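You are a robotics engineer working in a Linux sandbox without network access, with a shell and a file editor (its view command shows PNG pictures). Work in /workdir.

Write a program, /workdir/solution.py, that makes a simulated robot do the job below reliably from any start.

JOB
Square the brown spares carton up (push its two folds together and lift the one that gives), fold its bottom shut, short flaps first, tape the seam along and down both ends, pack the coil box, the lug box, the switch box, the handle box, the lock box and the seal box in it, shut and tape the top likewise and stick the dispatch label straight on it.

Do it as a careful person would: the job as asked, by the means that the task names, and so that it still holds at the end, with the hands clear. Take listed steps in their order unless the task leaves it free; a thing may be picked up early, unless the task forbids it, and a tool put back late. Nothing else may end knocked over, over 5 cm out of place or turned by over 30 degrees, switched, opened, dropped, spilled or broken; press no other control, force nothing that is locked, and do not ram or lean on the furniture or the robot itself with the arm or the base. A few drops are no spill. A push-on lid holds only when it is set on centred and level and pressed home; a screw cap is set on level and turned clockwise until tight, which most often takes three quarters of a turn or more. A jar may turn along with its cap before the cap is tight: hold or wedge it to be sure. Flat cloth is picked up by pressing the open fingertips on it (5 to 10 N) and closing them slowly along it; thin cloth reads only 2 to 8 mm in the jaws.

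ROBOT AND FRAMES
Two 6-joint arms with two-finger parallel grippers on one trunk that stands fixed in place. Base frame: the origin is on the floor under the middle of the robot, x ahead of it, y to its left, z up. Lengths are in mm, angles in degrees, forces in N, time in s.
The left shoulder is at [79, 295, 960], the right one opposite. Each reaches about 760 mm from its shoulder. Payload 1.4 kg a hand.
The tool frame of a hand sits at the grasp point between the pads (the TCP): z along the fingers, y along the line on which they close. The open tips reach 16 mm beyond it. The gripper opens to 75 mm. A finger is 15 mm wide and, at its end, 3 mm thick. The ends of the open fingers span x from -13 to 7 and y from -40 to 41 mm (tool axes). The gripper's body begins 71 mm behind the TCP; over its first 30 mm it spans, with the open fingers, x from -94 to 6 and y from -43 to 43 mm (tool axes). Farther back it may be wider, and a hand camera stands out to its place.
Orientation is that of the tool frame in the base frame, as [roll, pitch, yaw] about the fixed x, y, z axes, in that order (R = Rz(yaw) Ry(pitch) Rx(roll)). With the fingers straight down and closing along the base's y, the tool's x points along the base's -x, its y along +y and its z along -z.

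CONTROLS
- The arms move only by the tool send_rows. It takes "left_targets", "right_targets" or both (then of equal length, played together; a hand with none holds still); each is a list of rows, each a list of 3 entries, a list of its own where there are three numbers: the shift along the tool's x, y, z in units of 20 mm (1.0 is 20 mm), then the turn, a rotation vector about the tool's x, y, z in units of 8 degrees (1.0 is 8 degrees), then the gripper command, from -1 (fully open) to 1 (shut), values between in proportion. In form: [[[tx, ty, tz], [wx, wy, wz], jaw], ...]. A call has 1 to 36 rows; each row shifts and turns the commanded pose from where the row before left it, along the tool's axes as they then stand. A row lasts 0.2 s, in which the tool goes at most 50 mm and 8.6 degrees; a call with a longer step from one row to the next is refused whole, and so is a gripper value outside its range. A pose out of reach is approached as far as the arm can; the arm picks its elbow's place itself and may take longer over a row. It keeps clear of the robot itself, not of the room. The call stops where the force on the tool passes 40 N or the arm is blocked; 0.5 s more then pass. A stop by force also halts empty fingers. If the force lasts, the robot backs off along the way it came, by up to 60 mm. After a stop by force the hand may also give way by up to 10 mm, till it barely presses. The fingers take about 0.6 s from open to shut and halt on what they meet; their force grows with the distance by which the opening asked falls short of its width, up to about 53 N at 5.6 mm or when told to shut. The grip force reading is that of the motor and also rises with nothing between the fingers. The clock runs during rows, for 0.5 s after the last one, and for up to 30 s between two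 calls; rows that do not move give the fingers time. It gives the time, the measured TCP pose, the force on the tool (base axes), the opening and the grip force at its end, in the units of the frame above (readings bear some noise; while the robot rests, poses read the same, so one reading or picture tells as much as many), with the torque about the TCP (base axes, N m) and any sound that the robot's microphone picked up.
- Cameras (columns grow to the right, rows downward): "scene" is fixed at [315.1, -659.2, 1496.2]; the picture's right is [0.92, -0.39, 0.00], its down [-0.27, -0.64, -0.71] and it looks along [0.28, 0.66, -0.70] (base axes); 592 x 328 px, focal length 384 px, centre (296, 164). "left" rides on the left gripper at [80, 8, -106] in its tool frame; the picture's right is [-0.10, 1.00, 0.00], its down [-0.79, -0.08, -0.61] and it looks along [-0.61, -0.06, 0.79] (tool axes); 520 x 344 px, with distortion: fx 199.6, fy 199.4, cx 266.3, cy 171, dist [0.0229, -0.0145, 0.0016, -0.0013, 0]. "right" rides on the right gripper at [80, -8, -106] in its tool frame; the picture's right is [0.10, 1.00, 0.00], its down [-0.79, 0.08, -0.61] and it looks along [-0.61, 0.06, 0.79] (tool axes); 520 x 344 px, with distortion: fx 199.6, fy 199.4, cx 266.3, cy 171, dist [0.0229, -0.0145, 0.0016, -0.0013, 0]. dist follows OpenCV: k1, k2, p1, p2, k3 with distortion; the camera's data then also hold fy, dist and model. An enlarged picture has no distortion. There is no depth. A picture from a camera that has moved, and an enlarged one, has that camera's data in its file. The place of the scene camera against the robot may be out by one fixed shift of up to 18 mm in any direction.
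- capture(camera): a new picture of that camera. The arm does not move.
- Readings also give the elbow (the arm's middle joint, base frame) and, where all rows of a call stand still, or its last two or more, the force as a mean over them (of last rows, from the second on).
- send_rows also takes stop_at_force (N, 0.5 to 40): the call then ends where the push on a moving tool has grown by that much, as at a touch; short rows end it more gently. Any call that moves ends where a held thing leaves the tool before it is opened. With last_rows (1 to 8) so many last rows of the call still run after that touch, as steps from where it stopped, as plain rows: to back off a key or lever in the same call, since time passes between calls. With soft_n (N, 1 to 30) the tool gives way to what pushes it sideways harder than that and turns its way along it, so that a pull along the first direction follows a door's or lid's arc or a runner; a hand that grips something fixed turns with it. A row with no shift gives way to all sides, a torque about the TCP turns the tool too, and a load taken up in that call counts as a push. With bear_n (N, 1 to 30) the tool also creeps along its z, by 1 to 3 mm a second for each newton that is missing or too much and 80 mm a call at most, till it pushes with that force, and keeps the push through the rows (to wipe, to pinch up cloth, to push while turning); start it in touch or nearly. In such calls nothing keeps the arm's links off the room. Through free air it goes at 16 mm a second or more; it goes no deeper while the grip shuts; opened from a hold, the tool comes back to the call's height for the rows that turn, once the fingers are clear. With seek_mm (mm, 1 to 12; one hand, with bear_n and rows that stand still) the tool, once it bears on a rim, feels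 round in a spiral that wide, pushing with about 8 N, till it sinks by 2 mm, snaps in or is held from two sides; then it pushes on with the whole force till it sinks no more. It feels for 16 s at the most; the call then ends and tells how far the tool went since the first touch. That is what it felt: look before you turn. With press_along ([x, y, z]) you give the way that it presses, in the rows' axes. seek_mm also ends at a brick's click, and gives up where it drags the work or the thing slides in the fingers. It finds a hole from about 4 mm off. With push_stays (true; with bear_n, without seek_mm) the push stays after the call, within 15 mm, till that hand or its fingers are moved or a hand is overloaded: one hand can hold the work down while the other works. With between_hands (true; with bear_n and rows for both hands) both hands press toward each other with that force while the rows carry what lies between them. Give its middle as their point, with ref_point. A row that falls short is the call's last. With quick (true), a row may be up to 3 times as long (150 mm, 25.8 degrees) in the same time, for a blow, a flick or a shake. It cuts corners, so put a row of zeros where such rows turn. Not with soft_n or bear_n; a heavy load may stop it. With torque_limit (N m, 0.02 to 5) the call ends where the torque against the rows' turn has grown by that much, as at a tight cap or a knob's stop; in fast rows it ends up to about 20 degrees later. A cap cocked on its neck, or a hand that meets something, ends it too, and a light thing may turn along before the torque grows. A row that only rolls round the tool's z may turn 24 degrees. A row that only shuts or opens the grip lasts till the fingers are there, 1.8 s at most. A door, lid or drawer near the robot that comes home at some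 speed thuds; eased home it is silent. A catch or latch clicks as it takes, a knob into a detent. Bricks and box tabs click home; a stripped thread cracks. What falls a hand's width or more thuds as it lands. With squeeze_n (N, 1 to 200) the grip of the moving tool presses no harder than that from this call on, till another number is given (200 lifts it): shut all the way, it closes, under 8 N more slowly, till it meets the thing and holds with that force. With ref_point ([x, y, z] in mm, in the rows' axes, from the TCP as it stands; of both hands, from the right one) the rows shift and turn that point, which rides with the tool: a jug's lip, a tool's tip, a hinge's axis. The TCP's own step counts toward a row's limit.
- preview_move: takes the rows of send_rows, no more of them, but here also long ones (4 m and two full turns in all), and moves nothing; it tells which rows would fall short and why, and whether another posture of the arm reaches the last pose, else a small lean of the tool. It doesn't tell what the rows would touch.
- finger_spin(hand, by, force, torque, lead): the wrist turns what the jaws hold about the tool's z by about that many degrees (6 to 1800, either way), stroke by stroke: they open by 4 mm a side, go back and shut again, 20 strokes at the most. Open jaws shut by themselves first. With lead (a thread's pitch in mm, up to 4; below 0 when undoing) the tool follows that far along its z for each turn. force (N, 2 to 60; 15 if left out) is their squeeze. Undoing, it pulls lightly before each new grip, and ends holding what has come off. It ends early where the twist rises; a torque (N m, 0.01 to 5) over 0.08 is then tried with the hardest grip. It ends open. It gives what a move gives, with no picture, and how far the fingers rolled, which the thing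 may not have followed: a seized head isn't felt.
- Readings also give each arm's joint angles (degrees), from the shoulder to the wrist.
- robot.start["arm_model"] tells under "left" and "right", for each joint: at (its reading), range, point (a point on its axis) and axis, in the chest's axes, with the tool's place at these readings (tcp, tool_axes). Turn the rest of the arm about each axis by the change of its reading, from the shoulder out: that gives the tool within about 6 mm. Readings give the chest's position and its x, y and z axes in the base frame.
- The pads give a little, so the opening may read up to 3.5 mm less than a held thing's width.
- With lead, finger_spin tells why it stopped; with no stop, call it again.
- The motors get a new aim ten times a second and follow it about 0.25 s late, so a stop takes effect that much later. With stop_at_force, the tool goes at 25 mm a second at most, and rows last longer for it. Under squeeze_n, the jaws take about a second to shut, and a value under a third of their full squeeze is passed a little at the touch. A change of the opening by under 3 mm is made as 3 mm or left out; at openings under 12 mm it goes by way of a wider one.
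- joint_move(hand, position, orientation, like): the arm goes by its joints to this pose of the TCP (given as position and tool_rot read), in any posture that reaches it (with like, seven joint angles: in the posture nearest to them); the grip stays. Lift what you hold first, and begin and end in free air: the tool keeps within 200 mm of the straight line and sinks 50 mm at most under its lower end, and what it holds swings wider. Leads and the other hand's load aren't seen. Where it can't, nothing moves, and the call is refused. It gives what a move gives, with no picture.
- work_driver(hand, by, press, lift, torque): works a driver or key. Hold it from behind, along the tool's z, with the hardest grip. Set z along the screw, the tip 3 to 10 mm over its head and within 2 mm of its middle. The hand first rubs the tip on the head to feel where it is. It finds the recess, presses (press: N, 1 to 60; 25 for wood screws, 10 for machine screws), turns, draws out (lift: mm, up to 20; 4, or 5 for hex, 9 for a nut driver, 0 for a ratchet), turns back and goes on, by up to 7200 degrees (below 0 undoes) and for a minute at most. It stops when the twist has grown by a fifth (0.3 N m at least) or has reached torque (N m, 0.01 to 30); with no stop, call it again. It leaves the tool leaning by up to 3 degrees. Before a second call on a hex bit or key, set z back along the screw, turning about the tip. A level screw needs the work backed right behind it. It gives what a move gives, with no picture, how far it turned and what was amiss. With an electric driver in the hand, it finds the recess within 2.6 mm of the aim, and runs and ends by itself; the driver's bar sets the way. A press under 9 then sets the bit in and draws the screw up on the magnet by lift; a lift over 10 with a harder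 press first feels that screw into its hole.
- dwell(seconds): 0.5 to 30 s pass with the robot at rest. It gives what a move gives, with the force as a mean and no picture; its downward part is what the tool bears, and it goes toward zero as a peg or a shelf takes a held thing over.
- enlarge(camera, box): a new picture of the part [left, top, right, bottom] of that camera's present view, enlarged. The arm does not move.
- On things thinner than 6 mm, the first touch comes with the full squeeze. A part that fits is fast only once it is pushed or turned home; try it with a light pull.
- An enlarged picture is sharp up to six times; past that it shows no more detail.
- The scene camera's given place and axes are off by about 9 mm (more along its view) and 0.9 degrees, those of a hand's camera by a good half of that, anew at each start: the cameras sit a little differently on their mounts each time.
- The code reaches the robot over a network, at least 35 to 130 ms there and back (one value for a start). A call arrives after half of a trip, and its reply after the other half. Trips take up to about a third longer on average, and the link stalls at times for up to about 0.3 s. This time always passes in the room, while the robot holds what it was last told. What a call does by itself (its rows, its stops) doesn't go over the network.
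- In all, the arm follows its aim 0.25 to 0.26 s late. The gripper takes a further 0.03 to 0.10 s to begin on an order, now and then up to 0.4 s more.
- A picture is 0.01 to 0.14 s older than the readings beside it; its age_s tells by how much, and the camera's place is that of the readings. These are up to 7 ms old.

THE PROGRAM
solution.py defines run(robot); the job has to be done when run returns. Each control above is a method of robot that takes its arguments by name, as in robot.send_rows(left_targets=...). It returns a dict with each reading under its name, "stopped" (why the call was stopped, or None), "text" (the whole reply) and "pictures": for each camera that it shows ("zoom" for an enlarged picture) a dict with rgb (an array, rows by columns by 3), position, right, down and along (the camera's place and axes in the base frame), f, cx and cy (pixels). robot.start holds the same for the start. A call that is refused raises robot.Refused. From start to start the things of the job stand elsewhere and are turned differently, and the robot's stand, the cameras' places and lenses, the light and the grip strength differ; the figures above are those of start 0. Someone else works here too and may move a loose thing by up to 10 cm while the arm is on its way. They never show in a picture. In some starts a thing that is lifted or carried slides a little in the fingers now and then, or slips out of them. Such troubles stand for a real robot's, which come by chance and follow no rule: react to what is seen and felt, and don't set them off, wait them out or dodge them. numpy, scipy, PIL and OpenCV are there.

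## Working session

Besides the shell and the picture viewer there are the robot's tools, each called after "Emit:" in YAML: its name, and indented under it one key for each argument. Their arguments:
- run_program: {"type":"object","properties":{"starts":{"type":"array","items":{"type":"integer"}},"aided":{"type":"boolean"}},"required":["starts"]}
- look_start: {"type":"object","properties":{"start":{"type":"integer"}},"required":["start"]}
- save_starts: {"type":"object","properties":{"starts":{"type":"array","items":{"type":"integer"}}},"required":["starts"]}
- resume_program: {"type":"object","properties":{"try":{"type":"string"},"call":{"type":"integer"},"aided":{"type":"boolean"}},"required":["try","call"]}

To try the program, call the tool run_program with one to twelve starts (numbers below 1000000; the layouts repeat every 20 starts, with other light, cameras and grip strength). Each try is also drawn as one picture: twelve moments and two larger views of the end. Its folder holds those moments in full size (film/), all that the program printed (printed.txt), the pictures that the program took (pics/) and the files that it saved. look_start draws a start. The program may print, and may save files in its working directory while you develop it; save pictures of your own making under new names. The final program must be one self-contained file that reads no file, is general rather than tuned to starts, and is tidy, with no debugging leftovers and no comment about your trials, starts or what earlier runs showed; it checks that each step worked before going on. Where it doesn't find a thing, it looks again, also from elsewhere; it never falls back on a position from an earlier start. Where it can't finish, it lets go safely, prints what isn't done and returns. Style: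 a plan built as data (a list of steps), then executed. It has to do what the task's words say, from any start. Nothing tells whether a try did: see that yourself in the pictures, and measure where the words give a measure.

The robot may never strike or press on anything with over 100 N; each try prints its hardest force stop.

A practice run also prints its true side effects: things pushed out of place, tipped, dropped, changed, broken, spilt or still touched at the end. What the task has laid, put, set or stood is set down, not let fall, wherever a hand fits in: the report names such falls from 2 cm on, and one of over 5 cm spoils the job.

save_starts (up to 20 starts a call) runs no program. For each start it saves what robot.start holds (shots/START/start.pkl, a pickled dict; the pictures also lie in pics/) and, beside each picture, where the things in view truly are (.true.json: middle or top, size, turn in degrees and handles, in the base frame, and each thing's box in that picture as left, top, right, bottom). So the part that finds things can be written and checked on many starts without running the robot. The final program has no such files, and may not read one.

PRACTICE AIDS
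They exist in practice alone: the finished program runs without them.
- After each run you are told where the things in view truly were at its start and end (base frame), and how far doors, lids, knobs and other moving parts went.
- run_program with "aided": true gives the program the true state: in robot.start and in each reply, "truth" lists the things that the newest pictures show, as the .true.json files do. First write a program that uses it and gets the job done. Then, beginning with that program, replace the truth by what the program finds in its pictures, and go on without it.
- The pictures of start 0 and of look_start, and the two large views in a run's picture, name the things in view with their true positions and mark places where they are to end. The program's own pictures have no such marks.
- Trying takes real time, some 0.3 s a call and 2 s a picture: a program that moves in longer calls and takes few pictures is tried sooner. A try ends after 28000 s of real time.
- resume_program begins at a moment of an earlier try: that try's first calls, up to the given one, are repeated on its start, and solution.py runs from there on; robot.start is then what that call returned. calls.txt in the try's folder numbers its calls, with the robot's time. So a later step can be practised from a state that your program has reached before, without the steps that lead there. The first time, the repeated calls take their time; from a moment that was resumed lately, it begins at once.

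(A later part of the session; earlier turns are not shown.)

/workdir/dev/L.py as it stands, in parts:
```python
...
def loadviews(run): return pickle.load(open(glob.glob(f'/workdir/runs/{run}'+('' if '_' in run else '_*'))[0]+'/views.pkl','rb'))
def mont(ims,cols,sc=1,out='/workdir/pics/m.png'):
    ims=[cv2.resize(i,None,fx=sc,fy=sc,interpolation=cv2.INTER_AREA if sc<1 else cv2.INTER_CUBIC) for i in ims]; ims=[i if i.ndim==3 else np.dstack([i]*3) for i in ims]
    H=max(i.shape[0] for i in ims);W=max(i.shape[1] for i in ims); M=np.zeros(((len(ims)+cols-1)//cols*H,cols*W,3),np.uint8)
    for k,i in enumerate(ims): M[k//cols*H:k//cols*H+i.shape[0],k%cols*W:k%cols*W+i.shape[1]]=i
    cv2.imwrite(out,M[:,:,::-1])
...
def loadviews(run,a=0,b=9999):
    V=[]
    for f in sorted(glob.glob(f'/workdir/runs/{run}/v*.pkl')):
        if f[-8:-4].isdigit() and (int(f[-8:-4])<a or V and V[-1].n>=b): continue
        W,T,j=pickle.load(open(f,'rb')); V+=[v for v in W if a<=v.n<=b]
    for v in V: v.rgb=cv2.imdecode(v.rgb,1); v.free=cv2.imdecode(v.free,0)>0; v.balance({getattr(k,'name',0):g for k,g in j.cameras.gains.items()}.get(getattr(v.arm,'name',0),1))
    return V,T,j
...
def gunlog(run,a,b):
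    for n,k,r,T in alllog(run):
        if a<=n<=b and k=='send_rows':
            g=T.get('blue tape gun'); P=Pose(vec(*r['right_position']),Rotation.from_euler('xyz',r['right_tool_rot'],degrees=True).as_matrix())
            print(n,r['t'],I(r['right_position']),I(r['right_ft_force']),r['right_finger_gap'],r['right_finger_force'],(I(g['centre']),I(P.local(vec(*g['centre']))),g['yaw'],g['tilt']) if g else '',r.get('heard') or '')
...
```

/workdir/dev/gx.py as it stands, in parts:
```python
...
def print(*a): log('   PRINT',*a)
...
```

```bash
cd /workdir/dev; sed -n '/^== 13/,$p' ../runs/088_start66/log.txt | cut -c1-200 | head -40; sed -n 1,175p src/70_taping.py
```

```text
== 13 tape the right end of the bottom  #522
  !! 542 966.9 {'stopped': 'stopped in row 7 (right hand): the held thing left the tool; the commanded pose is now the measured one', 'heard': 'snap, thud'}
   reset left  dt 0.8 moved (0,0,0) F (0,-1,0) (0,0,1) 
   reset right  dt 0.9 moved (4,-1,31) F (-1,0,-1) (-1,0,-1) 
   EXC done Trouble('stopped in row 7 (right hand): the held thing left the tool; the commanded pose is now the measured one') #544 ['taped', 'see_carton', 'rest', 'swing', 'swing', 'send']
   PRINT Trouble: stopped in row 7 (right hand): the held thing left the tool; the commanded pose is now the measured one
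== 13 tape the right end of the bottom  #544
   NO WAY r  cost1.93 margin(-6,-6,-6,-6) q3 carton=15 table=53 own() sep=427
   EXC act Trouble('there is no way to move the tape gun') #553 ['tape', 'fetch_gun', 'shift_gun', 'needed']
   PRINT Trouble: there is no way to move the tape gun
   tint 0 (76,75,69,69,65,62,66,69,64)
   tint 0 (0,0,0,0,0,0,0,0,0)
   tint 0 (0,0,0,0,0,0,0,0,0)
   seen (429,-141,-32) corner 89  (90,90,90,90) | true bb=90 fb=90 ft=1 lb=91 lw=87 rb=90 c(395,-207,866) -32 90
CHECKPOINT 562  MB 261 t 991.3
== 14 tape the left end of the bottom  #562
   NO WAY r  cost1.94 margin(-6,-6,-6,-6) q3 carton=17 table=53 own() sep=429
   EXC act Trouble('there is no way to move the tape gun') #567 ['tape', 'fetch_gun', 'shift_gun', 'needed']
   PRINT Trouble: there is no way to move the tape gun
   tint 0 (0,0,0,0,0,0,0,0,0)
   tint 0 (-3,-1,-1,-1,3,-2,1,0,-2)
   tint 0 (48,4,-34,-29,-32,-15,-1,2,4)
   tint 1 (1,0,3,1,-1,-1,-2,0,0)
   tint 2 (-1,1,-2,-2,-1,-6,-1,-3,-2)
   seen (429,-141,-32) corner 89  (90,90,90,90) | true bb=90 fb=90 ft=1 lb=91 lw=87 rb=90 c(395,-207,866) -32 90
   NOT OK
== 14 tape the left end of the bottom AGAIN 1 #579
   NO WAY r  cost1.92 margin(-6,-6,-6,-6) q3 carton=17 table=53 own() sep=429
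   EXC act Trouble('there is no way to move the tape gun') #588 ['tape', 'fetch_gun', 'shift_gun', 'needed']
   PRINT Trouble: there is no way to move the tape gun
   tint 0 (0,0,0,0,0,0,0,0,0)
   tint 0 (0,-2,0,0,1,1,0,-3,-3)
   tint 0 (43,-16,-63,-56,-48,2,7,5,6)
   tint 1 (2,6,-1,0,-4,-4,0,-1,-3)
   tint 2 (-3,-2,-2,0,1,-1,-2,6,-1)
   seen (428,-142,-32) corner 89  (90,90,90,90) | true bb=90 fb=90 ft=1 lb=91 lw=87 rb=90 c(395,-207,866) -32 90
   NOT OK
== 14 tape the left end of the bottom AGAIN 2 #600
   NO WAY r  cost1.94 margin(-6,-6,-6,-6) q3 carton=15 table=53 own() sep=429
   EXC act Trouble('there is no way to move the tape gun') #609 ['tape', 'fetch_gun', 'shift_gun', 'needed']
# ------------------------------------------------------------------------------------------------- the tape gun

GUN_WEIGHT, GUN_CENTRE, HANDLE = 4.0, vec(-18, -15, 0), vec(-85, -27, -3)
GUN_BALLS = ([(x, -27, 0, 17) for x in (-180, -150, -120)] + [(30 * cos(a), 30 * sin(a), 0, 33) for a in range(0, 360, 60)]
             + [(x, y, z, r) for x, y, r in ((72, -45, 22), (104, -60, 14)) for z in (-15, 15)])
TAPING_GRIP = Pose(HANDLE, fingers(0, 15, 180))


@dataclass(frozen=True)
class HeldGun:
    """The gun in a tool, by how far it has shifted and turned in the jaws."""
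    tool: Pose
    x: float = 0.0
    z: float = 0.0
    roll: float = 0.0
    pitch: float = 0.0

    @property
    def in_tool(self):
        slip = Pose(HANDLE + (self.x, 0, self.z), spin(Y, self.pitch) @ spin(X, self.roll)) @ Pose(-HANDLE)
        return TAPING_GRIP.inverse() @ slip

    def solids(self):
        return Gun.outline(self.tool @ self.in_tool)


def gun_load(in_tool):
    return Load(tuple(placed(in_tool, GUN_BALLS)), GUN_WEIGHT, in_tool(GUN_CENTRE))


def locate_gun(job):
    """Look for the gun, from more and other places if it is not known to lie on its side."""
    tidy = 'gun' in job.things and not (job.attempt or job.things['gun'].roll)
    views, job.right.gap = [], 0
    for q in lookouts(job)[:2 if tidy else 4][::1 if tidy else -1]:
        job.swing(job.right, q)
        views.append(job.cameras.take(job.right))
    job.things['gun'] = find_gun(views + [job.cameras.take()], job.carton)
    return job.things['gun']


def gun_way(job, grip, place, goal=None, cost=0.0):
    """The way down to the gun, down to a goal for it, and off it there."""
    goal = goal or place
    first, last, out = Aim(place.middle @ grip), Aim(goal.middle @ grip), goal.middle.R @ place.middle.R[2]
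    aims = [first.shifted(70 * Z), first, last.shifted(70 * Z), last, last.shifted(70 * out)]
    return Way(job.right, aims, OPEN if place.on_edge else 62, cost, (grip, goal))


def pick_gun(job, way):
    """Take the gun up after a last look at it."""
    planned, (grip, _) = job.things['gun'], way.note
    job.begin(way)
    evidence = gun_evidence([job.cameras.take(job.right)], job.carton)
    gun = evidence.fit([planned], x=4, y=4, yaw=2)
    if evidence.support(gun) < 0.75 - 0.1 * job.attempt or not gun.is_near(planned, *vec(15, 8) * (1 + job.attempt / 2)):
        raise Trouble('the tape gun has been moved')
    grasp = Aim(gun.middle @ grip)
    job.rig.move({job.right: [grasp.shifted(35 * Z), grasp]}, 15)
    job.rig.settle(job.right)
    if job.rig.grip(job.right, 0) < 18:
        raise Trouble('the jaws missed the tape gun')
    del job.things['gun']
    job.right.load = gun_load(grip.inverse())
    job.rig.move({job.right: [way.aims[0]]}, 12)


def put_gun(job, way):
    """Set the gun down at the goal of a way, let the table take its weight, and let go."""
    arm, (over, down, away), (_, goal) = job.right, way.aims[2:], way.note
    job.swing(arm, over.pose)
    job.rig.move({arm: [down.shifted(12 * Z)]}, 12)
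    job.rig.settle(arm)
    job.rig.move({arm: [down]}, 6)
    arm.aim, arm.load = Aim.at(down.pose(arm.load.centre), down.pose.R, GUN_WEIGHT * Z, arm.load.centre), Load()
    job.things['gun'] = goal
    job.rig.move({arm: [down]}, 6)
    job.rig.grip(arm, way.gap)
    job.rig.move({arm: [away]}, 20)


def gun_grips(gun):
    """Grips on the lying gun, with their costs: on its handle, and on the roll if that stands on edge."""
    middle, R = gun.middle, gun.foot.R @ spin(spin(Y, gun.rise) @ X, wrap(gun.roll, 90))
    plate = 28 * (cos(gun.roll) < -0.7)    # upside down, the side plate covers so much more of the handle
    spots = [(middle(HANDLE + along * X), heading, 0.5 * gun.on_edge - along / 100)
             for along, heading in ((-plate, 0), (-45, 180), (-85, 180))]
    spots += [(middle.p + height * R[:, 2], heading, height / 40 - 0.9) for height in (36, 44) for heading in (0, 180)] * gun.on_edge
    for (point, heading, cost), lean, tilt in itertools.product(spots, range(0, 49, 8), range(-24, 25, 8)):
        tool = Pose(point + abs(tilt) / 5 * Z * (not gun.on_edge), R @ spin(X, -tilt) @ fingers(heading, lean))
        yield middle.inverse() @ tool, cost + abs(tilt) / 25 + lean / 200


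def shifting_ways(job, goal):
    """Ways to take the gun to a goal or part of the way; a gun that has rolled over is tipped towards its side."""
    gun = job.things['gun']
    grips = [(grip, cost) for grip, cost in gun_grips(gun) if job.rate(gun_way(job, grip, gun), ['gun']) > 0]
    unpropped = replace(gun, roll=90 * round(gun.roll / 90), rise=0)
    stops = [(unpropped.towards(goal, share), 9 - 4 * share) for share in (1, 0.6, 0.3)]
    if gun.roll:
        rolls = [0.45 * unpropped.roll] if gun.on_edge else [-105, 105]
        stops += [(replace(goal, yaw=goal.yaw + turn, roll=roll), abs(turn) / 100) for turn in range(-120, 31, 30) for roll in rolls]
    for stop, detour in stops:
        if stop.is_near(goal, 1, 1) or stop.room(job.obstacles('gun')) > 15:
            yield from (gun_way(job, grip, gun, stop, cost + detour) for grip, cost in grips)


def dragging_ways(job):
    """Ways to draw the gun into the open by its roller."""
    gun, arm = job.things['gun'], job.right
    roller = gun.middle(ROLLER) + 10 * Z
    for x, y, lean in itertools.product((-10, -70, -130), range(-120, 121, 60), (0, 20, 40)):
        goal, shift = gun.moved_to(gun.x + x, gun.y + y, gun.yaw), vec(x, y, 0)
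        if min(goal.x, roller[0] + x + 40) > job.edge + 70 and goal.room(job.obstacles('gun')) > 15:
            first = Aim(Pose(roller, fingers(bearing(arm, roller), lean)))
            aims = [first.shifted(each) for each in (70 * Z, ZERO, shift, shift + 70 * Z)]
            yield Way(arm, aims, 50, norm((goal.foot.p - gun_rest(job).p)[:2]) / 100 + lean / 150, goal)


def shift_gun(job, goal):
    """Bring the gun to a goal, or at least nearer to it or to where it can be gripped."""
    way = job.choose(shifting_ways(job, goal), ['gun'], [])
    if way:
        pick_gun(job, way)
        put_gun(job, way)
    else:
        way = needed(job.choose(dragging_ways(job), ['gun'], []), 'move the tape gun')
        job.begin(way)
        for aim, gap in zip(way.aims[1:], (0, way.gap, way.gap)):
            job.rig.move({way.arm: [aim]}, 12)
            job.rig.grip(way.arm, gap, 20)
        job.things['gun'] = way.note


def handy_place(job):
    """A place near its own where the gun can be taken and left with the grip for taping."""
    home = job.gun_place
    places = [(home.moved_to(home.x + x, home.y + y, home.yaw + turn), norm(vec(x, y)) / 200 + turn / 150)
              for x, y, turn in itertools.product(range(0, -200, -25), range(0, 200, 25), range(0, 71, 10))]
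    ways = [gun_way(job, TAPING_GRIP, place, cost=cost) for place, cost in places if place.x > job.edge + 80]
    return needed(job.choose(ways, ['gun'], []), 'take the tape gun').note[1]


def fetch_gun(job):
    for _ in range(5):
        gun = locate_gun(job)
        way = gun_way(job, TAPING_GRIP, gun)
        if not gun.roll and job.rate(way, ['gun']) > 0.2:
            pick_gun(job, way)
            job.held_gun = HeldGun(job.right.pose)
            return job.rest(job.right)
        shift_gun(job, handy_place(job))


def see_held_gun(job):
    """See how the gun sits in the jaws."""
    if not has_gun(job):
        raise Trouble('the tape gun has slipped out of the jaws')
    guess = replace(job.held_gun, tool=job.right.pose)
    evidence = Evidence(job.look_at_load(job.right, guess), 'tape blue', 'table carton pale dark')
    job.held_gun = evidence.fit([guess], x=3, z=3, roll=2, pitch=2)
    job.right.load = gun_load(job.held_gun.in_tool)


def has_gun(job):
    return job.right.load.weight > 0 and job.rig.opening(job.right) > 15


def lay_gun_down(job):
    if has_gun(job):
        see_held_gun(job)
        put_gun(job, gun_way(job, job.held_gun.in_tool.inverse(), handy_place(job)))
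    elif not gun_down(job):
        shift_gun(job, handy_place(job))
```

```bash
cd /workdir/dev; sed -n 175,300p src/70_taping.py; cat > x_.py <<'E'
exec(open('L.py').read())
gunlog('088_start66',536,553)
V,T,j=loadviews('088_start66',544,553); print(T['blue tape gun'], j.things.get('gun'), j.edge, j.gun_place)
mont([v.rgb for v in V[-4:]],2)
E
python3 x_.py
```

```text
def gun_down(job):
    return not job.right.load.weight and locate_gun(job).is_near(handy_place(job), 40, 20)


def return_gun(job):
    if not job.things['gun'].is_near(job.gun_place, 15, 8):
        shift_gun(job, job.gun_place)


def gun_returned(job):
    return locate_gun(job).is_near(job.gun_place, 20, 12)


# ------------------------------------------------------------------------------------------------------ taping

ROLLING_FORCE = 7
ROLLING = LONG_HINGE + BOARD / 2 + ROLLER_RADIUS    # the height of the roller's axis on the seam
BESIDE = LENGTH / 2 + BOARD + ROLLER_RADIUS         # and how far out it is on an end wall


class Stretch(NamedTuple):
    """A part of the tape's course: where the roller's axis goes in the carton's frame and how the gun may stand there.

    At the left end the gun's blade faces the wall, and only a strong lean keeps it from cutting the tape short.
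    """
    start: np.ndarray
    end: np.ndarray
    normal: np.ndarray
    leans: tuple
    skews: tuple = (0,)


STRETCHES = {'right half': Stretch(vec(102, 0, ROLLING), vec(-5, 0, ROLLING), Z, (-10, -18, -25, 5)),
             'left half': Stretch(vec(10, 0, ROLLING), vec(-103, 0, ROLLING), Z, (10, 0, 20)),
             'right end': Stretch(vec(BESIDE, 0, 2), vec(BESIDE, 0, 40), X, (-22, -15, -32, -8)),
             'left end': Stretch(vec(-BESIDE, 0, 42), vec(-BESIDE, 0, 3), -X, (56, 50), (0, 3, 6))}


def rolling_way(job, stretch, lean, skew):
    middle, gun = job.carton.middle, job.held_gun.in_tool
    normal = middle.R @ stretch.normal
    R = spin(normal, skew) @ middle.R @ spin(Y, -lean) @ np.column_stack([-Z, X, -Y]) @ gun.R.T
    first, last = (Aim.at(middle(point), R, -ROLLING_FORCE * normal, gun(ROLLER)) for point in stretch[:2])
    touch = first.towards(last, 0.06).relaxed()    # well off the edge, over which the roller would run away
    aims = [touch.shifted(25 * normal), touch, first, last, last.relaxed(), last.relaxed().shifted(22 * normal + 6 * Z)]
    return Way(job.right, aims, cost=stretch.leans.index(lean) / 20 + skew ** 2 / 45, note=(lean, skew))


def rolling_ways(job, stretch):
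    return [rolling_way(job, stretch, lean, skew) for lean in stretch.leans for skew in stretch.skews]


def shutting_ways(job):
    """Ways to press both long flaps down with the open left hand."""
    for lean in (38, 46, 54):
        R = fingers(job.carton.yaw, lean)
        aims = [Aim.against(job.carton.lid((-64, 0, height)), R, -Z, force)
                for height, force in ((75, 0), (40, 0), (20, 10), (0, 20), (0, 24), (0, 18))]
        if job.carton.front == 90:
            aims[2:5] = aims[5].relaxed(), aims[5], aims[5]
        yield Way(job.left, aims, OPEN, lean / 100)


def steadying_ways(job):
    """Ways to hold the carton down by its back flap."""
    for along, toe, lean in itertools.product((0, 30, 60), (0, 25, 50, 75), (35, 50, 62)):
        press = Aim.against(job.carton.lid((along, 52, 0)), fingers(job.carton.yaw - toe, lean), -Z, 18)
        yield Way(job.left, [press.relaxed().shifted(40 * Z), press.relaxed()] + [press] * 4, cost=lean / 200 + along / 300)


def tape(job, name):
    """Roll a stretch of tape on while the left hand holds the carton down."""
    if not has_gun(job):
        fetch_gun(job)
        see_carton(job)
    stretch, rig = STRETCHES[name], job.rig
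    holds = steadying_ways(job) if name.startswith('left') else shutting_ways(job)
    hold, way = needed(job.choose_pair([*holds, *rolling_ways(job, stretch)], ['carton']), f'tape the {name}')
    job.begin(*((hold,) if job.carton.front < 90 else (way, hold)))
    job.follow([hold], 1, speed=10)
    job.update_carton(front=90, back=90, left=90, right=90)
    job.begin(way)
    see_held_gun(job)
    _, touch, first, last, *leaving = rolling_way(job, stretch, *way.note).aims
    pressed = hold.aims[-1]
    braced = Aim.at(pressed.pose(TIP), pressed.pose.R, pressed.force - 0.6 * first.force * (1, 1, 0))
    rig.move({job.left: [pressed, braced], job.right: [touch, first]}, 8)
    normal, count = unit(first.force), int(norm(stretch.end - stretch.start) / 18) + 2
    stroke = [first.towards(last, share) for share in (*np.linspace(0, 1, count), 1)]
    rig.track({job.right: stroke}, 8, job.held_gun.in_tool(ROLLER), normal)
    rig.move({job.left: [pressed], job.right: leaving}, 10)
    rig.move({job.left: [pressed.relaxed(), hold.aims[0]]}, 12)


def tape_shows(job, stretch):
    """Whether a stretch has a stronger colour than the card beside it, seen from rest or else from closer by."""
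    middle = job.carton.middle
    along = np.linspace(stretch.start, stretch.end, 9)[:, None] - ROLLER_RADIUS * stretch.normal
    points, normal = middle(along + vec(-11, 11, -42, 42)[:, None] * Y), middle.R @ stretch.normal
    seen = np.zeros(len(points), bool)
    for look in range(3):
        peering = look and job.peer_at(points.mean(axis=(0, 1)), normal, 3 * job.attempt + look)
        for view in [job.cameras.take(peering)] if peering else job.look(job.carton, 0):
            red, green, blue = np.moveaxis(view.sample(cv2.blur(view.rgb, (3, 3)), points) + 1, -1, 0)
            tint = np.log(red ** 2 / green / blue)
            clear = view.sample(view.free, points).min(axis=1) * (unit(view.pose.p - points[0, 0]) @ normal > 0.08)
            seen |= (tint[:, :2].min(axis=1) - tint[:, 2:].mean(axis=1)) * clear > 0.12
            log('   tint',look,I(100*(tint[:, :2].min(axis=1) - tint[:, 2:].mean(axis=1)) * clear))
        if seen.all():
            break
    job.rest()
    return (~seen).sum() <= job.attempt    # what has been rolled twice may stay hidden in places


def taped(job, name):
    if name == 'right half':
        carton = see_carton(job, [replace(job.carton, front=55, back=55)], corner=2)
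        if carton.front < 90:
            return False
    else:
        see_carton(job)
    return tape_shows(job, STRETCHES[name])


536 953.0 (583,-236,1099) (4,-2,-6) 21.9 59.0 ('(600,-249,1030)', '(67,-25,12)', 136.0, 91) rip
537 954.0 (584,-236,1110) (5,-3,-4) 21.9 59.0 ('(600,-250,1040)', '(68,-26,11)', 137.0, 91) rip
538 954.9 (584,-236,1110) (4,-4,-6) 21.9 59.3 ('(600,-250,1040)', '(68,-26,12)', 137.0, 91) 
539 957.7 (607,-247,1123) (-1,1,-5) 21.9 58.7 ('(622,-254,1052)', '(69,-18,16)', 131.0, 92) 
540 962.0 (607,-247,1123) (-1,0,-5) 21.9 58.7 ('(622,-254,1052)', '(69,-18,16)', 131.0, 92) 
541 964.8 (607,-247,1123) (-1,0,-5) 21.9 59.5 ('(622,-254,1052)', '(69,-18,16)', 131.0, 92) 
542 966.9 (589,-410,1117) (2,-1,0) 0.0 45.6 ('(746,-450,769)', '(318,-39,211)', 88.0, 0) snap, thud
545 971.5 (430,-232,1028) (2,-1,1) 0.0 45.6  
547 976.3 (511,-268,999) (0,0,0) 0.0 45.2  
549 978.7 (485,-514,957) (-2,1,0) 0.0 45.4 ('(746,-450,769)', '(106,189,247)', 88.0, 0) 
551 982.1 (324,-428,992) (1,-1,0) 0.0 45.6  
{'name': 'blue tape gun', 'centre': [746.0, -450.0, 769.0], 'size': [307.0, 125.0, 58.0], 'yaw': 88.0, 'tilt': 0, 'foot_top_z': [740.0, 798.0], 'handles': [[761.0, -544.0, 769.0]]} Gun(x=np.float64(726.25), y=np.float64(-410.0), yaw=np.float64(88.75), roll=0, rise=0) 348.0 Gun(x=np.float64(645.0), y=np.float64(-645.0), yaw=np.float64(-13.25), roll=0, rise=0)
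```

View /workdir/pics/m.png

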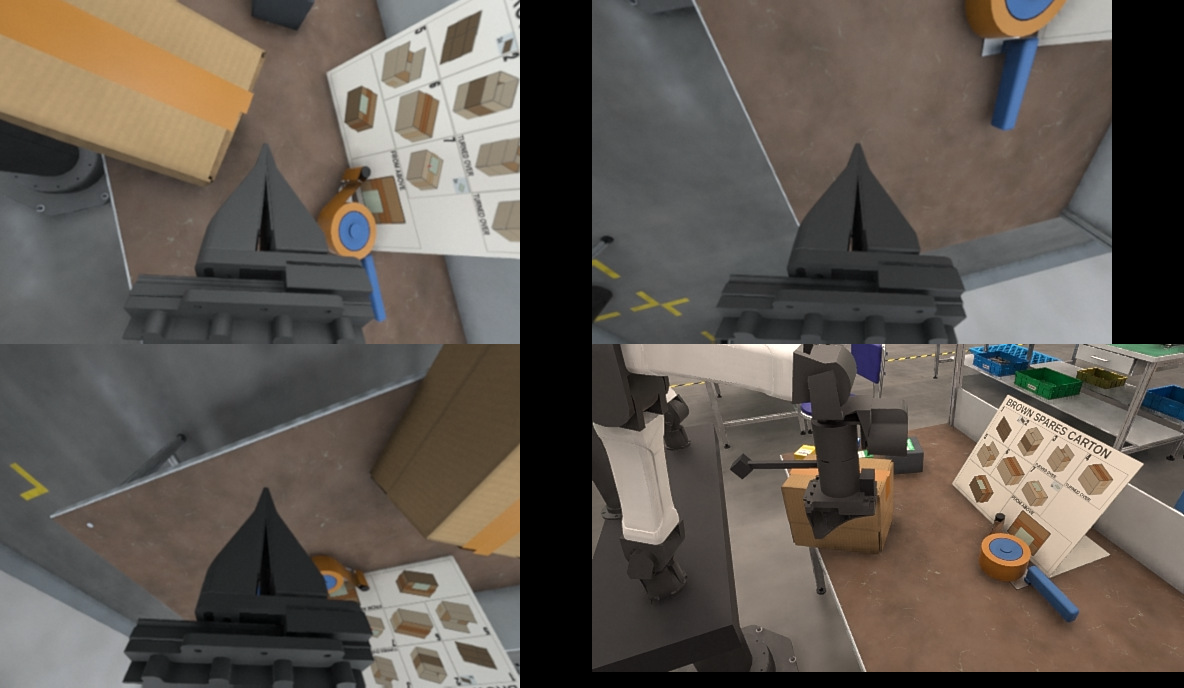

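```bash
cd /workdir/dev; cat src/20_arm.py
```

```text
# -------------------------------------------------------------------------------------------------------- arms

JOINT_LOW = vec(-148, -88, 20, -88, -88, -118)
JOINT_HIGH = vec(148, 118, 175, 88, 88, 118)
JOINT_AXES = (Z, Y, Y, Y, -X, Z)
JOINT_SHIFTS = (ZERO, 20 * X, 264 * Z, vec(-60, 0, 245), 74 * Z, ZERO)
STRAIGHT = atan(60, 245)    # the elbow's angle at full stretch
JOINT_GIVE = np.degrees(1 / vec(80, 80, 80, 10, 10, 10))    # degrees that a joint yields for each N m
FLEX = 0.055    # how far the links bend besides, as a share of that
LINK_WEIGHTS = ((1, 132 * Z, 14.4), (2, vec(-30, 0, 122), 9.6), (3, 59 * Z, 4.6), (5, 67 * Z, 9.8))
WRIST_TO_TCP = vec(44, 0, 166.3)
TIP = vec(-3, 0, 16)    # the middle of the fingers' ends, in the tool frame
OPEN = 75.0

# Balls (x, y, z, radius) that cover the links, the gripper's body with its camera, and one finger.
LINK_BALLS = {0: [(0, 0, 30, 55)], 1: [(0, 0, 90, 38), (0, 0, 170, 38), (0, 0, 264, 55)],
              2: [(-55, 0, 20, 46), (-60, 0, 90, 35), (-60, 0, 140, 34), (-60, 0, 190, 35), (-60, 0, 245, 45)],
              3: [(0, 0, 74, 36), (-52, 0, 74, 29), (-82, 0, 74, 29), (-38, 0, 34, 32)]}
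HAND_BALLS = [(-44, 0, -125, 33), (-78, 0, -116, 18), (8, 0, -120, 10), (32, 0, -117, 10), (56, 0, -115, 11),
              (83, 0, -112, 22)] + [(x, y, -86, 19) for x in (-10, -44, -78) for y in (-27, 0, 27)]
FINGER_BALLS = [(2, 1, 11, 5), (-9, 1, 11, 5), (-2, 2, -4, 8), (-15, 2, -8, 8), (-3, 1, -26, 9), (-25, 1, -27, 9),
                (-3, 2, -48, 10), (-40, 2, -44, 10), (-5, 6, -64, 12), (-60, 4, -57, 11), (-82, 6, -65, 12)]
FINGER_ENDS, LINKS = 12, 13    # so many of an arm's first balls cover the ends of its fingers, and of its last its links


def placed(frame, balls):
    """Local balls as they lie in a frame, or in each of an array of frames."""
    balls = np.asarray(balls, float)
    centres = frame.p[..., None, :] + balls[:, :3] @ np.swapaxes(frame.R, -1, -2)
    return np.concatenate([centres, np.broadcast_to(balls[:, 3:], centres.shape[:-1] + (1,))], axis=-1)


class Aim(NamedTuple):
    """Where a tool is truly to be, and the force and torque that it is to exert there."""
    pose: Pose
    force: np.ndarray = ZERO
    torque: np.ndarray = ZERO

    @staticmethod
    def at(point, R, force=ZERO, part=TIP):
        """The aim that brings a part of the tool, by default its tip, to a point and pushes with it."""
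        lever = R @ part
        return Aim(Pose(point - lever, R), force, np.cross(lever, force) / 1000)

    @staticmethod
    def against(point, R, direction, force=0.0, drag=ZERO):
        """The aim that touches a point with the edge of the tip that leads in a direction, and pushes that way."""
        return Aim.at(point, R, force * direction + drag, TIP + vec(9, 3, 0) * np.clip(direction @ R / 0.15, -1, 1))

    def relaxed(self):
        return Aim(self.pose)

    def shifted(self, shift):
        return self._replace(pose=self.pose.shifted(shift))

    def towards(self, other, share):
        return Aim(self.pose.towards(other.pose, share), self.force + (other.force - self.force) * share,
                   self.torque + (other.torque - self.torque) * share)


class Load(NamedTuple):
    """What a hand carries: balls that cover it, its weight and its centre of mass, in the tool frame."""
    balls: tuple = ()
    weight: float = 0.0
    centre: np.ndarray = ZERO
    box: object = None


class Arm:
    """Kinematics and state of one arm. Joint angles are the links' true ones unless they are called `motor`."""

    def __init__(self, name):
        self.name = name
        self.side = 1 if name == 'left' else -1
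        self.base = vec(60, 300 * self.side, 960)
        self.offset = np.zeros(6)    # true less motor angles, found by the calibration
        self.flex = FLEX
        self.shift = ZERO            # true less given place of the base
        self.mount = Pose()          # the camera in the tool frame
        self.trim = np.zeros(6)      # added to the command to make up for friction
        self.load = Load()
        self.gap = OPEN
        self.aim = self.command = self.reading = None

    def frames(self, q):
        frame, frames = Pose(self.base + self.shift), []
        for joint in range(6):
            frame = frame @ Pose(JOINT_SHIFTS[joint], spin(JOINT_AXES[joint], q[..., joint]))
            frames.append(frame)
        return frames

    def tool(self, q):
        return self.frames(q)[-1] @ Pose(WRIST_TO_TCP)

    def solve(self, pose):
        """Joint angles for a pose; out of reach, the elbow comes out beyond its range."""
        wrist = pose(-WRIST_TO_TCP) - self.base - self.shift
        yaw = atan(wrist[..., 1], wrist[..., 0])
        ahead, across = np.moveaxis(spin(Z, yaw)[..., :2], -1, 0)
        x, z = pose.R[..., 0], pose.R[..., 2]
        pitch = wrap(atan(dot(z, ahead), z[..., 2]) - 150) + 150
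        out, up = dot(wrist, ahead) - 20 - 74 * sin(pitch), wrist[..., 2] - 74 * cos(pitch)
        fore = norm(JOINT_SHIFTS[3])
        bend = np.degrees(np.arccos(np.clip((out ** 2 + up ** 2 - 264 ** 2 - fore ** 2) / (2 * 264 * fore), -1, 1)))
        shoulder = atan(out, up) - atan(fore * sin(bend), 264 + fore * cos(bend))
        elbow = bend + STRAIGHT
        level = ahead * cos(pitch)[..., None] - Z * sin(pitch)[..., None]
        return np.stack([yaw, shoulder, elbow, pitch - shoulder - elbow,
                         np.degrees(np.arcsin(np.clip(dot(z, across), -1, 1))),
                         atan(dot(x, np.cross(z, level)), dot(x, level))], axis=-1)

    @staticmethod
    def margin(q):
        """How far the joints are from the ends of their ranges; a nearly straight elbow counts by the reach left."""
        reach_left = 516 * (cos(3.1) - cos((q[..., 2] - STRAIGHT) / 2))
        return np.minimum(np.minimum(q - JOINT_LOW, JOINT_HIGH - q).min(axis=-1), 1.5 + 0.6 * reach_left)

    def shifted_in_reach(self, aim, shift):
        trials = (aim.shifted(share * shift) for share in (1, 0.6, 0.3))
        return next((trial for trial in trials if self.margin(self.solve(trial.pose)) > -2), aim)

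    def balls(self, q, gap=None, load=None):
        """Balls that cover the arm, its hand and its load."""
        gap = self.gap if gap is None else gap
        frames = self.frames(q)
        hand = [(x, side * (y + gap / 2), z, r) for x, y, z, r in FINGER_BALLS for side in (-1, 1)]
        hand += HAND_BALLS + list((load or self.load).balls)
        links = [placed(frames[link], balls) for link, balls in LINK_BALLS.items()]
        return np.concatenate([placed(frames[-1] @ Pose(WRIST_TO_TCP), hand)] + links, axis=-2)

    @staticmethod
    def elbow_room(balls):
        """How far the hand and its load are from the same arm's shoulder and upper arm."""
        return separation(balls[..., :-LINKS, :], balls[..., -LINKS:4 - LINKS, :])

    def efforts(self, q, force=ZERO, torque=ZERO):
        """The joint torques that bear the arm itself, and those that bear its load and exert a wrench."""
        frames = self.frames(q)
        tool = frames[-1] @ Pose(WRIST_TO_TCP)
        axes = np.array([frame.R @ axis for frame, axis in zip(frames, JOINT_AXES)])
        origins = np.array([frame.p for frame in frames])

        def torques(point, push):
            return dot(axes, np.cross(point - origins, push)) / 1000

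        own = sum(torques(frames[link](centre), weight * Z) * (np.arange(6) <= link)
                  for link, centre, weight in LINK_WEIGHTS)
        return own, torques(tool.p, force) + axes @ torque + torques(tool(self.load.centre), self.load.weight * Z)

    def true_joints(self, motor, force=ZERO, torque=ZERO):
        return motor + self.offset - self.flex * JOINT_GIVE * sum(self.efforts(motor, force, torque))

    def command_for(self, aim):
        """The pose to command so that the soft joints come to rest at an aim."""
        q = self.solve(aim.pose)
        own, extra = self.efforts(q, aim.force, aim.torque)
        motor = q - self.offset + JOINT_GIVE * (self.flex * (own + extra) + extra) + self.trim
        if self.margin(q) < -6:
            raise Trouble(f'a place is out of reach of the {self.name} hand')
        return self.tool(np.clip(motor, JOINT_LOW, JOINT_HIGH)).shifted(-self.shift)

    @property
    def motor(self):
        return self.solve(self.reading.shifted(self.shift))

    @property
    def q(self):
        return self.true_joints(self.motor, self.aim.force, self.aim.torque)

    @property
    def pose(self):
        return self.tool(self.q)

    def is_at(self, aim):
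        return (self.aim.pose.distance(aim.pose) < 1).all()


# ------------------------------------------------------------------------------------------------------ motion

ROW_LIMIT = vec(48, 8.3)    # length and angle of one row
ROWS_PER_CALL = 36


class Rig:
    """Moves the two arms."""

    def __init__(self, robot):
        self.robot = robot
        self.left, self.right = self.arms = Arm('left'), Arm('right')
        self.reply = None
        self.sounds = []
        self.losses = 0    # how often something has slipped out of a hand
        self.note(robot.start)
        for arm in self.arms:
            self.resume(arm)

    def note(self, reply):
        self.reply = reply
        if reply.get('heard'):
            self.sounds.append(str(reply['heard']))
        for arm in self.arms:
            turn = Rotation.from_euler('xyz', reply[f'{arm.name}_tool_rot'], degrees=True)
            arm.reading = Pose(vec(*reply[f'{arm.name}_position']), turn.as_matrix())

    @staticmethod
    def resume(arm):
        """Take up from where the arm is."""
        arm.command, arm.trim = arm.reading, np.zeros(6)
        arm.aim = Aim(arm.tool(np.clip(arm.true_joints(arm.motor), JOINT_LOW, JOINT_HIGH)))

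    def reset(self, arm):
        """Relax an arm where it is. Rows go from the robot's last command, which is not known after a fault."""
        self.resume(arm)
        pose = arm.command_for(arm.aim)
        turn = Rotation.from_matrix(pose.R).as_euler('xyz', degrees=True)
        with suppress(self.robot.Refused):
            self.note(self.robot.joint_move(hand=arm.name, position=pose.p.tolist(), orientation=turn.tolist(),
                                            like=self.reply[f'{arm.name}_joint angles']))
            arm.command = arm.reading if self.reply['stopped'] else pose

    def opening(self, arm):
        return self.reply[f'{arm.name}_finger_gap']

    def send(self, commands, **options):
        """Play equally long lists of commanded poses, one list for each arm that moves."""
        for first in range(0, max(map(len, commands.values())), ROWS_PER_CALL):
            targets = {}
            for arm, poses in commands.items():
                rows = targets[f'{arm.name}_targets'] = []
                for pose in poses[first:first + ROWS_PER_CALL]:
                    step, arm.command = arm.command.inverse() @ pose, pose
                    rows.append([(step.p / 20).tolist(), (to_rotvec(step.R) / 8).tolist(), 1 - 2 * arm.gap / OPEN])
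            self.note(self.robot.send_rows(**targets, **options))
            fault = self.reply['stopped'] or next((key for key in self.reply if 'out of reach' in key), None)
            if fault:
                self.losses += 'left the tool' in fault
                for arm in self.arms:
                    self.reset(arm)
                raise Trouble(fault)

    def move(self, paths, speed=30, **options):
        """Take each arm straight through its list of aims, in step with the other, at `speed` mm a row."""
        pace = vec(speed, min(speed / 3, 8))
        commands = {arm: [arm.command] for arm in paths}
        stations = {arm: [arm.aim] + list(path) for arm, path in paths.items()}
        for leg in range(max(map(len, paths.values()))):
            ends = {arm: (aims[min(leg, len(aims) - 1)], aims[min(leg + 1, len(aims) - 1)])
                    for arm, aims in stations.items()}
            rows = max(max(arm.command_for(a).distance(arm.command_for(b)) / pace) for arm, (a, b) in ends.items())
            for share in np.linspace(0, 1, int(rows) + 2)[1:]:
                poses = {arm: arm.command_for(a.towards(b, share)) for arm, (a, b) in ends.items()}
                self.append_rows(commands, poses)
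        for arm, aims in stations.items():
            arm.aim = aims[-1]
        self.send({arm: poses[1:] for arm, poses in commands.items()}, **options)

    @staticmethod
    def append_rows(commands, poses):
        """Extend the commands to the given poses in as many rows as the row limit calls for."""
        rows = int(max((commands[arm][-1].distance(pose) / ROW_LIMIT).max() for arm, pose in poses.items())) + 1
        for arm, pose in poses.items():
            last = commands[arm][-1]
            commands[arm] += [last.towards(pose, row / rows) for row in range(1, rows + 1)]

    def track(self, paths, speed, part=TIP, normal=ZERO, squeezing=False):
        """Move in contact, making up at each aim for the last one's error; gives the shifts that this took.

        What the arms yield along the normal of a surface, or to a thing squeezed between them, is left as it is.
        """
        shifts = np.zeros((len(paths), 3))
        for aims in zip(*paths.values()):
            self.move({arm: [arm.shifted_in_reach(aim, shift)] for arm, aim, shift in zip(paths, aims, shifts)}, speed)
            wanted = np.array([aim.pose(part) for aim in aims])
            errors = wanted - [arm.pose(part) for arm in paths]
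            if norm(errors).max() > 45:
                raise Trouble('something holds a hand back')
            normal = unit(wanted[0] - wanted[1]) if squeezing else normal
            yielded = (errors - squeezing * errors.mean(axis=0)) @ normal
            shifts = np.clip(shifts + 0.7 * (errors - np.outer(yielded, normal)), -20, 20)
        return shifts

    def settle(self, *arms):
        """In free air, make up for what friction has left between the hands and their aims."""
        for _ in range(3):
            off = [arm for arm in arms if (arm.pose.distance(arm.aim.pose) > (1.5, 1.0)).any()]
            if not off:
                return
            for arm in off:
                arm.trim = np.clip(arm.trim + 0.8 * (arm.solve(arm.aim.pose) - arm.q), -2, 2)
            self.move({arm: [arm.aim] for arm in off})

    def grip(self, arm, gap, squeeze=200):
        """Open or shut the jaws; gives the opening that they reach."""
        arm.gap = float(gap)
        self.send({arm: [arm.command] * 3}, squeeze_n=squeeze)
        return self.opening(arm)

    def wait(self, seconds):
        self.note(self.robot.dwell(seconds=seconds))

    def other(self, arm):
        return self.right if arm is self.left else self.left

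    def route(self, arm, goal, blocks):
        """Joint angles that lead to a goal clear of the blocks and of the other arm."""
        start, other = arm.solve(arm.aim.pose), self.other(arm).balls(self.other(arm).q)

        def room(q):
            balls = arm.balls(q)
            outreach = dot(arm.frames(q)[-1].p - arm.base, spin(Z, q[..., 0])[..., 0]) - 20
            return np.min([clearance(balls, blocks), separation(balls, other) - 25, arm.elbow_room(balls), outreach], axis=0)

        def sampled(corners):
            return np.concatenate([np.linspace(a, b, int(abs(b - a).max() / 3) + 2)[1:]
                                   for a, b in zip(corners, corners[1:])])

        def raised(q, share):
            return q + share * (vec(q[0], -25, 95, 60, 0, q[5]) - q)

        shares = sorted(itertools.product((0, 0.2, 0.45, 0.7, 1), repeat=2), key=sum)
        detours = [[raised(start, a), raised(goal, b)] for a, b in shares]
        scatter = np.random.default_rng(0).normal(0, 25, (60, 6))
        detours += [[np.clip(raised((start + goal) / 2, 0.5) + d, JOINT_LOW + 5, JOINT_HIGH - 5)] for d in scatter]
        at_start, at_goal = room(start), room(goal)
        for wanted in (30, 12, 3):
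            for detour in detours:
                path = sampled([start, *detour, goal])
                near_ends = np.minimum(at_start + 0.5 * abs(path - start).max(axis=1),
                                       at_goal + 0.5 * abs(path - goal).max(axis=1))
                if (room(path) >= np.minimum(wanted, near_ends - 4)).all():
                    return path
        raise Trouble(f'no free way for the {arm.name} arm')

    def swing(self, arm, goal, blocks, speed=45):
        """Go through free air to some joint angles."""
        if arm.margin(goal) < -1:
            raise Trouble(f'a place is out of reach of the {arm.name} hand')
        if abs(goal - arm.solve(arm.aim.pose)).max() < 0.1:
            return
        arm.trim = np.zeros(6)
        commands = {arm: [arm.command]}
        poses = [arm.command_for(Aim(arm.tool(q))) for q in self.route(arm, goal, blocks)]
        for pose, following in zip(poses, poses[1:]):
            if (commands[arm][-1].distance(following) > ROW_LIMIT * speed / 48).any():
                self.append_rows(commands, {arm: pose})
        self.append_rows(commands, {arm: poses[-1]})
        arm.aim = Aim(arm.tool(goal))
        self.send({arm: commands[arm][1:] + poses[-1:]})
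```

```bash
cd /workdir/dev; sed -n '/^class Gun/,/^class [A-FH-Z]/p' src/25_things.py; grep -n "ROLL" src/25_things.py | head -5; sed -n '/^def sliding_ways/,/^def flat/p' src/60_carton.py | head -70; cat gdry.py
```

```text
class Gun(Thing):
    """The tape gun: x from the handle towards the roller. It belongs on its side, but may have rolled over in a fall."""
    roll: float = 0.0
    rise: float = 0.0    # how far its handle is up, as when it stands on its head or leans on something

    @cached_property
    def middle(self):
        dip = np.interp(self.roll, (-180, -90, 0, 90, 180), (4, 20, 0, 6, 4))    # till the handle's end rests on the table
        turned = Pose(R=spin(Y, self.rise - dip) @ spin(X, self.roll))
        points = np.concatenate([*self.outline(turned), turned(ROLLER - ROLLER_RADIUS * Y + np.outer((-29, 29), Z))])
        return self.foot @ turned.shifted(-points[:, 2].min() * Z)

    @property
    def on_edge(self):
        return bool(abs(sin(self.roll)) > 0.7)

    def is_near(self, other, length, angle):
        return self.roll == other.roll and super().is_near(other, length, angle)

    @staticmethod
    def parts(frame):
        """The handle, the head and the roll."""
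        spans = [((-191, -41, -14), (-63, -13, 14)), ((50, -72, -29), (116, -25, 29)),
                 ((-53, -34, -29), (53, 34, 29)), ((-34, -53, -29), (34, 53, 29))]
        return [Block.between(low, high, frame) for low, high in spans]

    @staticmethod
    def outline(frame):
        """The handle and the roll as solids."""
        turn, z = grid(np.arange(0, 360, 15), (-TAPE_WIDTH / 2, TAPE_WIDTH / 2))
        return [Gun.parts(frame)[0].corners(), frame(np.column_stack([ROLL_RADIUS * cos(turn), ROLL_RADIUS * sin(turn), z]))]

    def blocks(self):
        return self.parts(self.middle)

    def solids(self):
        middle = self.middle
        tape = [(x, y, z) for x, y in ((20, -49), (100, -72), (116, -62), (104, -48)) for z in (-24, 24)]
        return self.outline(middle) + [middle(tape)] * self.on_edge

    def screens(self, camera):
        """The side plate, which mirrors the table, if it is turned towards a camera."""
        middle = self.middle
        plate = [(x, y, -34) for x, y in ((-82, 18), (-82, -46), (106, -68), (112, -54), (28, 24))]
        return [middle(plate)] if middle.local(camera)[2] < -34 else []


@dataclass(frozen=True)
class Carton(Thing):
10:ROLL_RADIUS, ROLLER_RADIUS, TAPE_WIDTH = 53.0, 12.0, 48.0
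11:ROLLER = vec(104, -60, 0)    # in the tape gun's frame, whose origin is the middle of the roll
86:        points = np.concatenate([*self.outline(turned), turned(ROLLER - ROLLER_RADIUS * Y + np.outer((-29, 29), Z))])
107:        return [Gun.parts(frame)[0].corners(), frame(np.column_stack([ROLL_RADIUS * cos(turn), ROLL_RADIUS * sin(turn), z]))]
exec(open('L.py').read())
import traceback
WHY=0; perfect(); rng=np.random.default_rng(int(sys.argv[1])); log=lambda *a:0
for k in range(int(sys.argv[2])):
    j=state(*(('079_start47',349),('079_start51',328),('079_start34',407))[int(sys.argv[1])%3]); ideal_gun(j); ideal_boxes(j); j.right.load=Load(); g=j.things.pop('gun',None); j.rest()
    while k or not g:
        g=Gun(rng.uniform(j.edge+70,600),rng.uniform(-620,-300),rng.uniform(-180,180),*((0,0),(90,0),(-90,0),(180,0),(-90,68))[k%5])
        if g.room(j.obstacles())>0: break
    if sys.argv[3:] and str(k) not in sys.argv[3:]: continue
    j.things['gun']=g; out=[k,I((g.x,g.y,g.yaw,g.roll,g.rise))]; t=time.time(); goal=handy_place(j)
    try:
        for _ in range(7):
            if j.things['gun'].is_near(goal,5,5): out.append('ok'); break
            shift_gun(j,goal); g=j.things['gun']; g=j.things['gun']=replace(g,roll=90*round(g.roll/90)); out.append(I((g.x,g.y,g.yaw,g.roll))); j.rest()
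    except Trouble as e: out.append(str(e)+' '+traceback.extract_tb(e.__traceback__)[2].name)
    print(*(out if out[-1]!='ok' else out[:2]+['ok',len(out)-3]),'%ds'%(time.time()-t),flush=True)
```

```bash
cd /workdir/dev; sed -n 1,75p src/60_carton.py; sed -n '/^class Way/,/def swing/p' src/40_job.py
```

```text
# ------------------------------------------------------------------------------------------ erecting the carton

ACROSS = -90.0      # the carton's yaw for most of the work
CREASE_TIME = 12    # seconds for which a crease is held to make it set
SPRING_BACK = 0.6   # the share of its fold that a crease keeps then
# Where the hands reach the carton best at each stage, and how far its middle has to be from the table's edge.
STATIONS = {'opening': (Carton(390, -230, ACROSS), 75),
            'turning': (Carton(400, -145, ACROSS, 90), 95),
            'packing': (Carton(385, -65, ACROSS, 90, False, 90), 85),
            'taping': (Carton(428, -140, -34, 90, False, 90, 90, 90, 90, 90), 85)}


def see_carton(job, guesses=(), **steps):
    """Look at the carton from rest and fit its place and the named angles: near the guesses, or else farther afield."""
    job.rest()
    afield = list(itertools.product(range(-80, 81, 40), range(-80, 81, 40), (-25, 0, 25)))
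    for margin, shifts in ((70, [ZERO]), (220, afield)):
        evidence = Evidence(job.look(job.carton, margin), 'carton', 'table pale dark')
        fits = [evidence.fit([guess.moved_to(guess.x + x, guess.y + y, guess.yaw + turn) for x, y, turn in shifts],
                             rounds=3, x=12, y=12, yaw=4, **steps) for guess in (job.carton, *guesses)]
        carton = evidence.fit(fits, x=12, y=12, yaw=4, **steps)
        if evidence.support(carton) > 0.8 and carton.is_near(job.carton, margin - 20, 180):
            job.things['carton'] = carton
            return carton
    raise Trouble('the carton is not in view')


def see_carried(job, guesses=()):
    """Look at the carton after it has been carried; while it is empty, it may have swung round between the fingertips."""
    onward = job.carton.tipped()
    swung = [onward.tipped().tipped()] + [onward] * onward.lying
    return see_carton(job, [*guesses, *swung * (job.carton.is_rigid and not job.packed)])


def suitability(job, station, near):
    """How much room there is for a station's work, boxes aside, where a thing stands; far below 0 if there is none."""
    place, trial = STATIONS[station][0].moved_to(near.x, near.y, near.yaw), copy(job)
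    fixtures = {'gun': job.gun_place, **{name: job.things[name] for name in ('feeder', 'label', 'card')}}
    trial.things, trial.held_gun, shapes, ways = {**fixtures, 'carton': place}, HeldGun(Pose()), [place], []
    if station == 'opening':
        shapes += [place.bent(90), place.bent(145), slid(job.carton, place, 0.5), slid(job.carton, place, 0.8)]
        ways = [([way for way in opening_ways(trial, 0) if way.arm is arm], ['carton']) for arm in job.arms]
    if station == 'taping':
        ways = [(peeling_ways(trial, fixtures['label']), ['feeder', 'label']), ([rubbing_way(trial, 0)], ['carton'])]
        ways += [(rolling_ways(trial, stretch), ['carton', 'gun']) for stretch in STRETCHES.values()]
    room = min(fixture.room([shape.hull for shape in shapes]) for fixture in fixtures.values())
    return min([1, 0.5 + room / 50 - 9 * (room < 4)] + [2 * trial.merit(*each) for each in ways])


def choose_station(job, station):
    """The place on the table nearest to the best one that is still suitable if it is missed a little."""
    wanted, inset = STATIONS[station]
    spots = [(max(wanted.x + x, job.edge + inset), wanted.y + y) for x in range(0, -75, -10) for y in range(-70, 50, 10)]
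    best, best_worth = None, -np.inf
    for detour, x, y in sorted({(norm(vec(x - wanted.x, y - wanted.y)) / 100, x, y) for x, y in spots}):
        if 1 - detour > best_worth:
            worth = min(suitability(job, station, Thing(x + miss, y - miss, wanted.yaw)) for miss in (-8, 8)) - detour
            if worth > best_worth:
                best, best_worth = wanted.moved_to(x, y, wanted.yaw), worth
    return best


def is_at_station(job, station, length, angle):
    carton, place = job.carton, job.stations[station]
    return carton.is_near(place, 8, 3) or carton.is_near(place, length, angle) and suitability(job, station, carton) > -5


def slid(carton, goal, share):
    """The flat carton on its way to a goal: it comes away from the things behind it before it goes sideways."""
    y = carton.y + share * min(share, 1) * (goal.y - carton.y)
    return replace(carton.towards(goal, share), y=y, yaw=carton.towards(goal, min(share, 1)).yaw)


def slide_ways(job, goal, share):
    """Ways to draw the flat carton a share of the way to a goal with a fingertip of each hand."""
class Way(NamedTuple):
    """One of the ways in which an arm could go through a manoeuvre."""
    arm: Arm
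    aims: list
    gap: float = 0.0
    cost: float = 0.0
    note: object = None

    def joints(self):
        return self.arm.solve(Pose(*map(np.array, zip(*(aim.pose for aim in self.aims)))))

    def is_allowed(self):
        """Whether the poses to be commanded, which lie beyond the aims that push, also keep off the robot's body."""
        commands = (self.arm.command_for(aim) for aim in self.aims if aim.force.any())
        return all(clearance(self.arm.balls(self.arm.solve(pose), self.gap, Load()), BODY) > -5 for pose in commands)


class Job:
    """The robot and all that it knows about its workplace."""

    def __init__(self, robot):
        self.rig = Rig(robot)
        self.left, self.right = self.arms = self.rig.arms
        self.cameras = Cameras(self.rig)
        self.edge, self.left_end, self.right_end = 200.0, 2000.0, -2000.0
        self.things = {}     # what stands on the table, by name
        self.packed = {}     # the boxes in the carton, by their places in its frame
        self.stations = {}   # where the carton is worked on
        self.gun_place = self.held_gun = self.held_label = None
        self.rubbed = False
        self.wall_bend = 140 # how far the walls are bent in order to come back square
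        self.attempt = 0     # how often the present step has failed

    @property
    def carton(self):
        return self.things['carton']

    @property
    def carton_weight(self):
        return 1 + 1.1 * len(self.packed)

    def update_carton(self, **changes):
        self.things['carton'] = replace(self.carton, **changes)

    @property
    def table(self):
        return Block.between((self.edge - 10, -2000, 0), (2000, 2000, TABLE if self.things else TABLE + 90))

    def obstacles(self, *but):
        wall = Block.between((0, self.right_end - 200, 0), (2000, self.right_end, 2000))
        return [wall, *BODY] + [block for name, thing in self.things.items() if name not in but for block in thing.blocks()]

    def swing(self, arm, goal):
```

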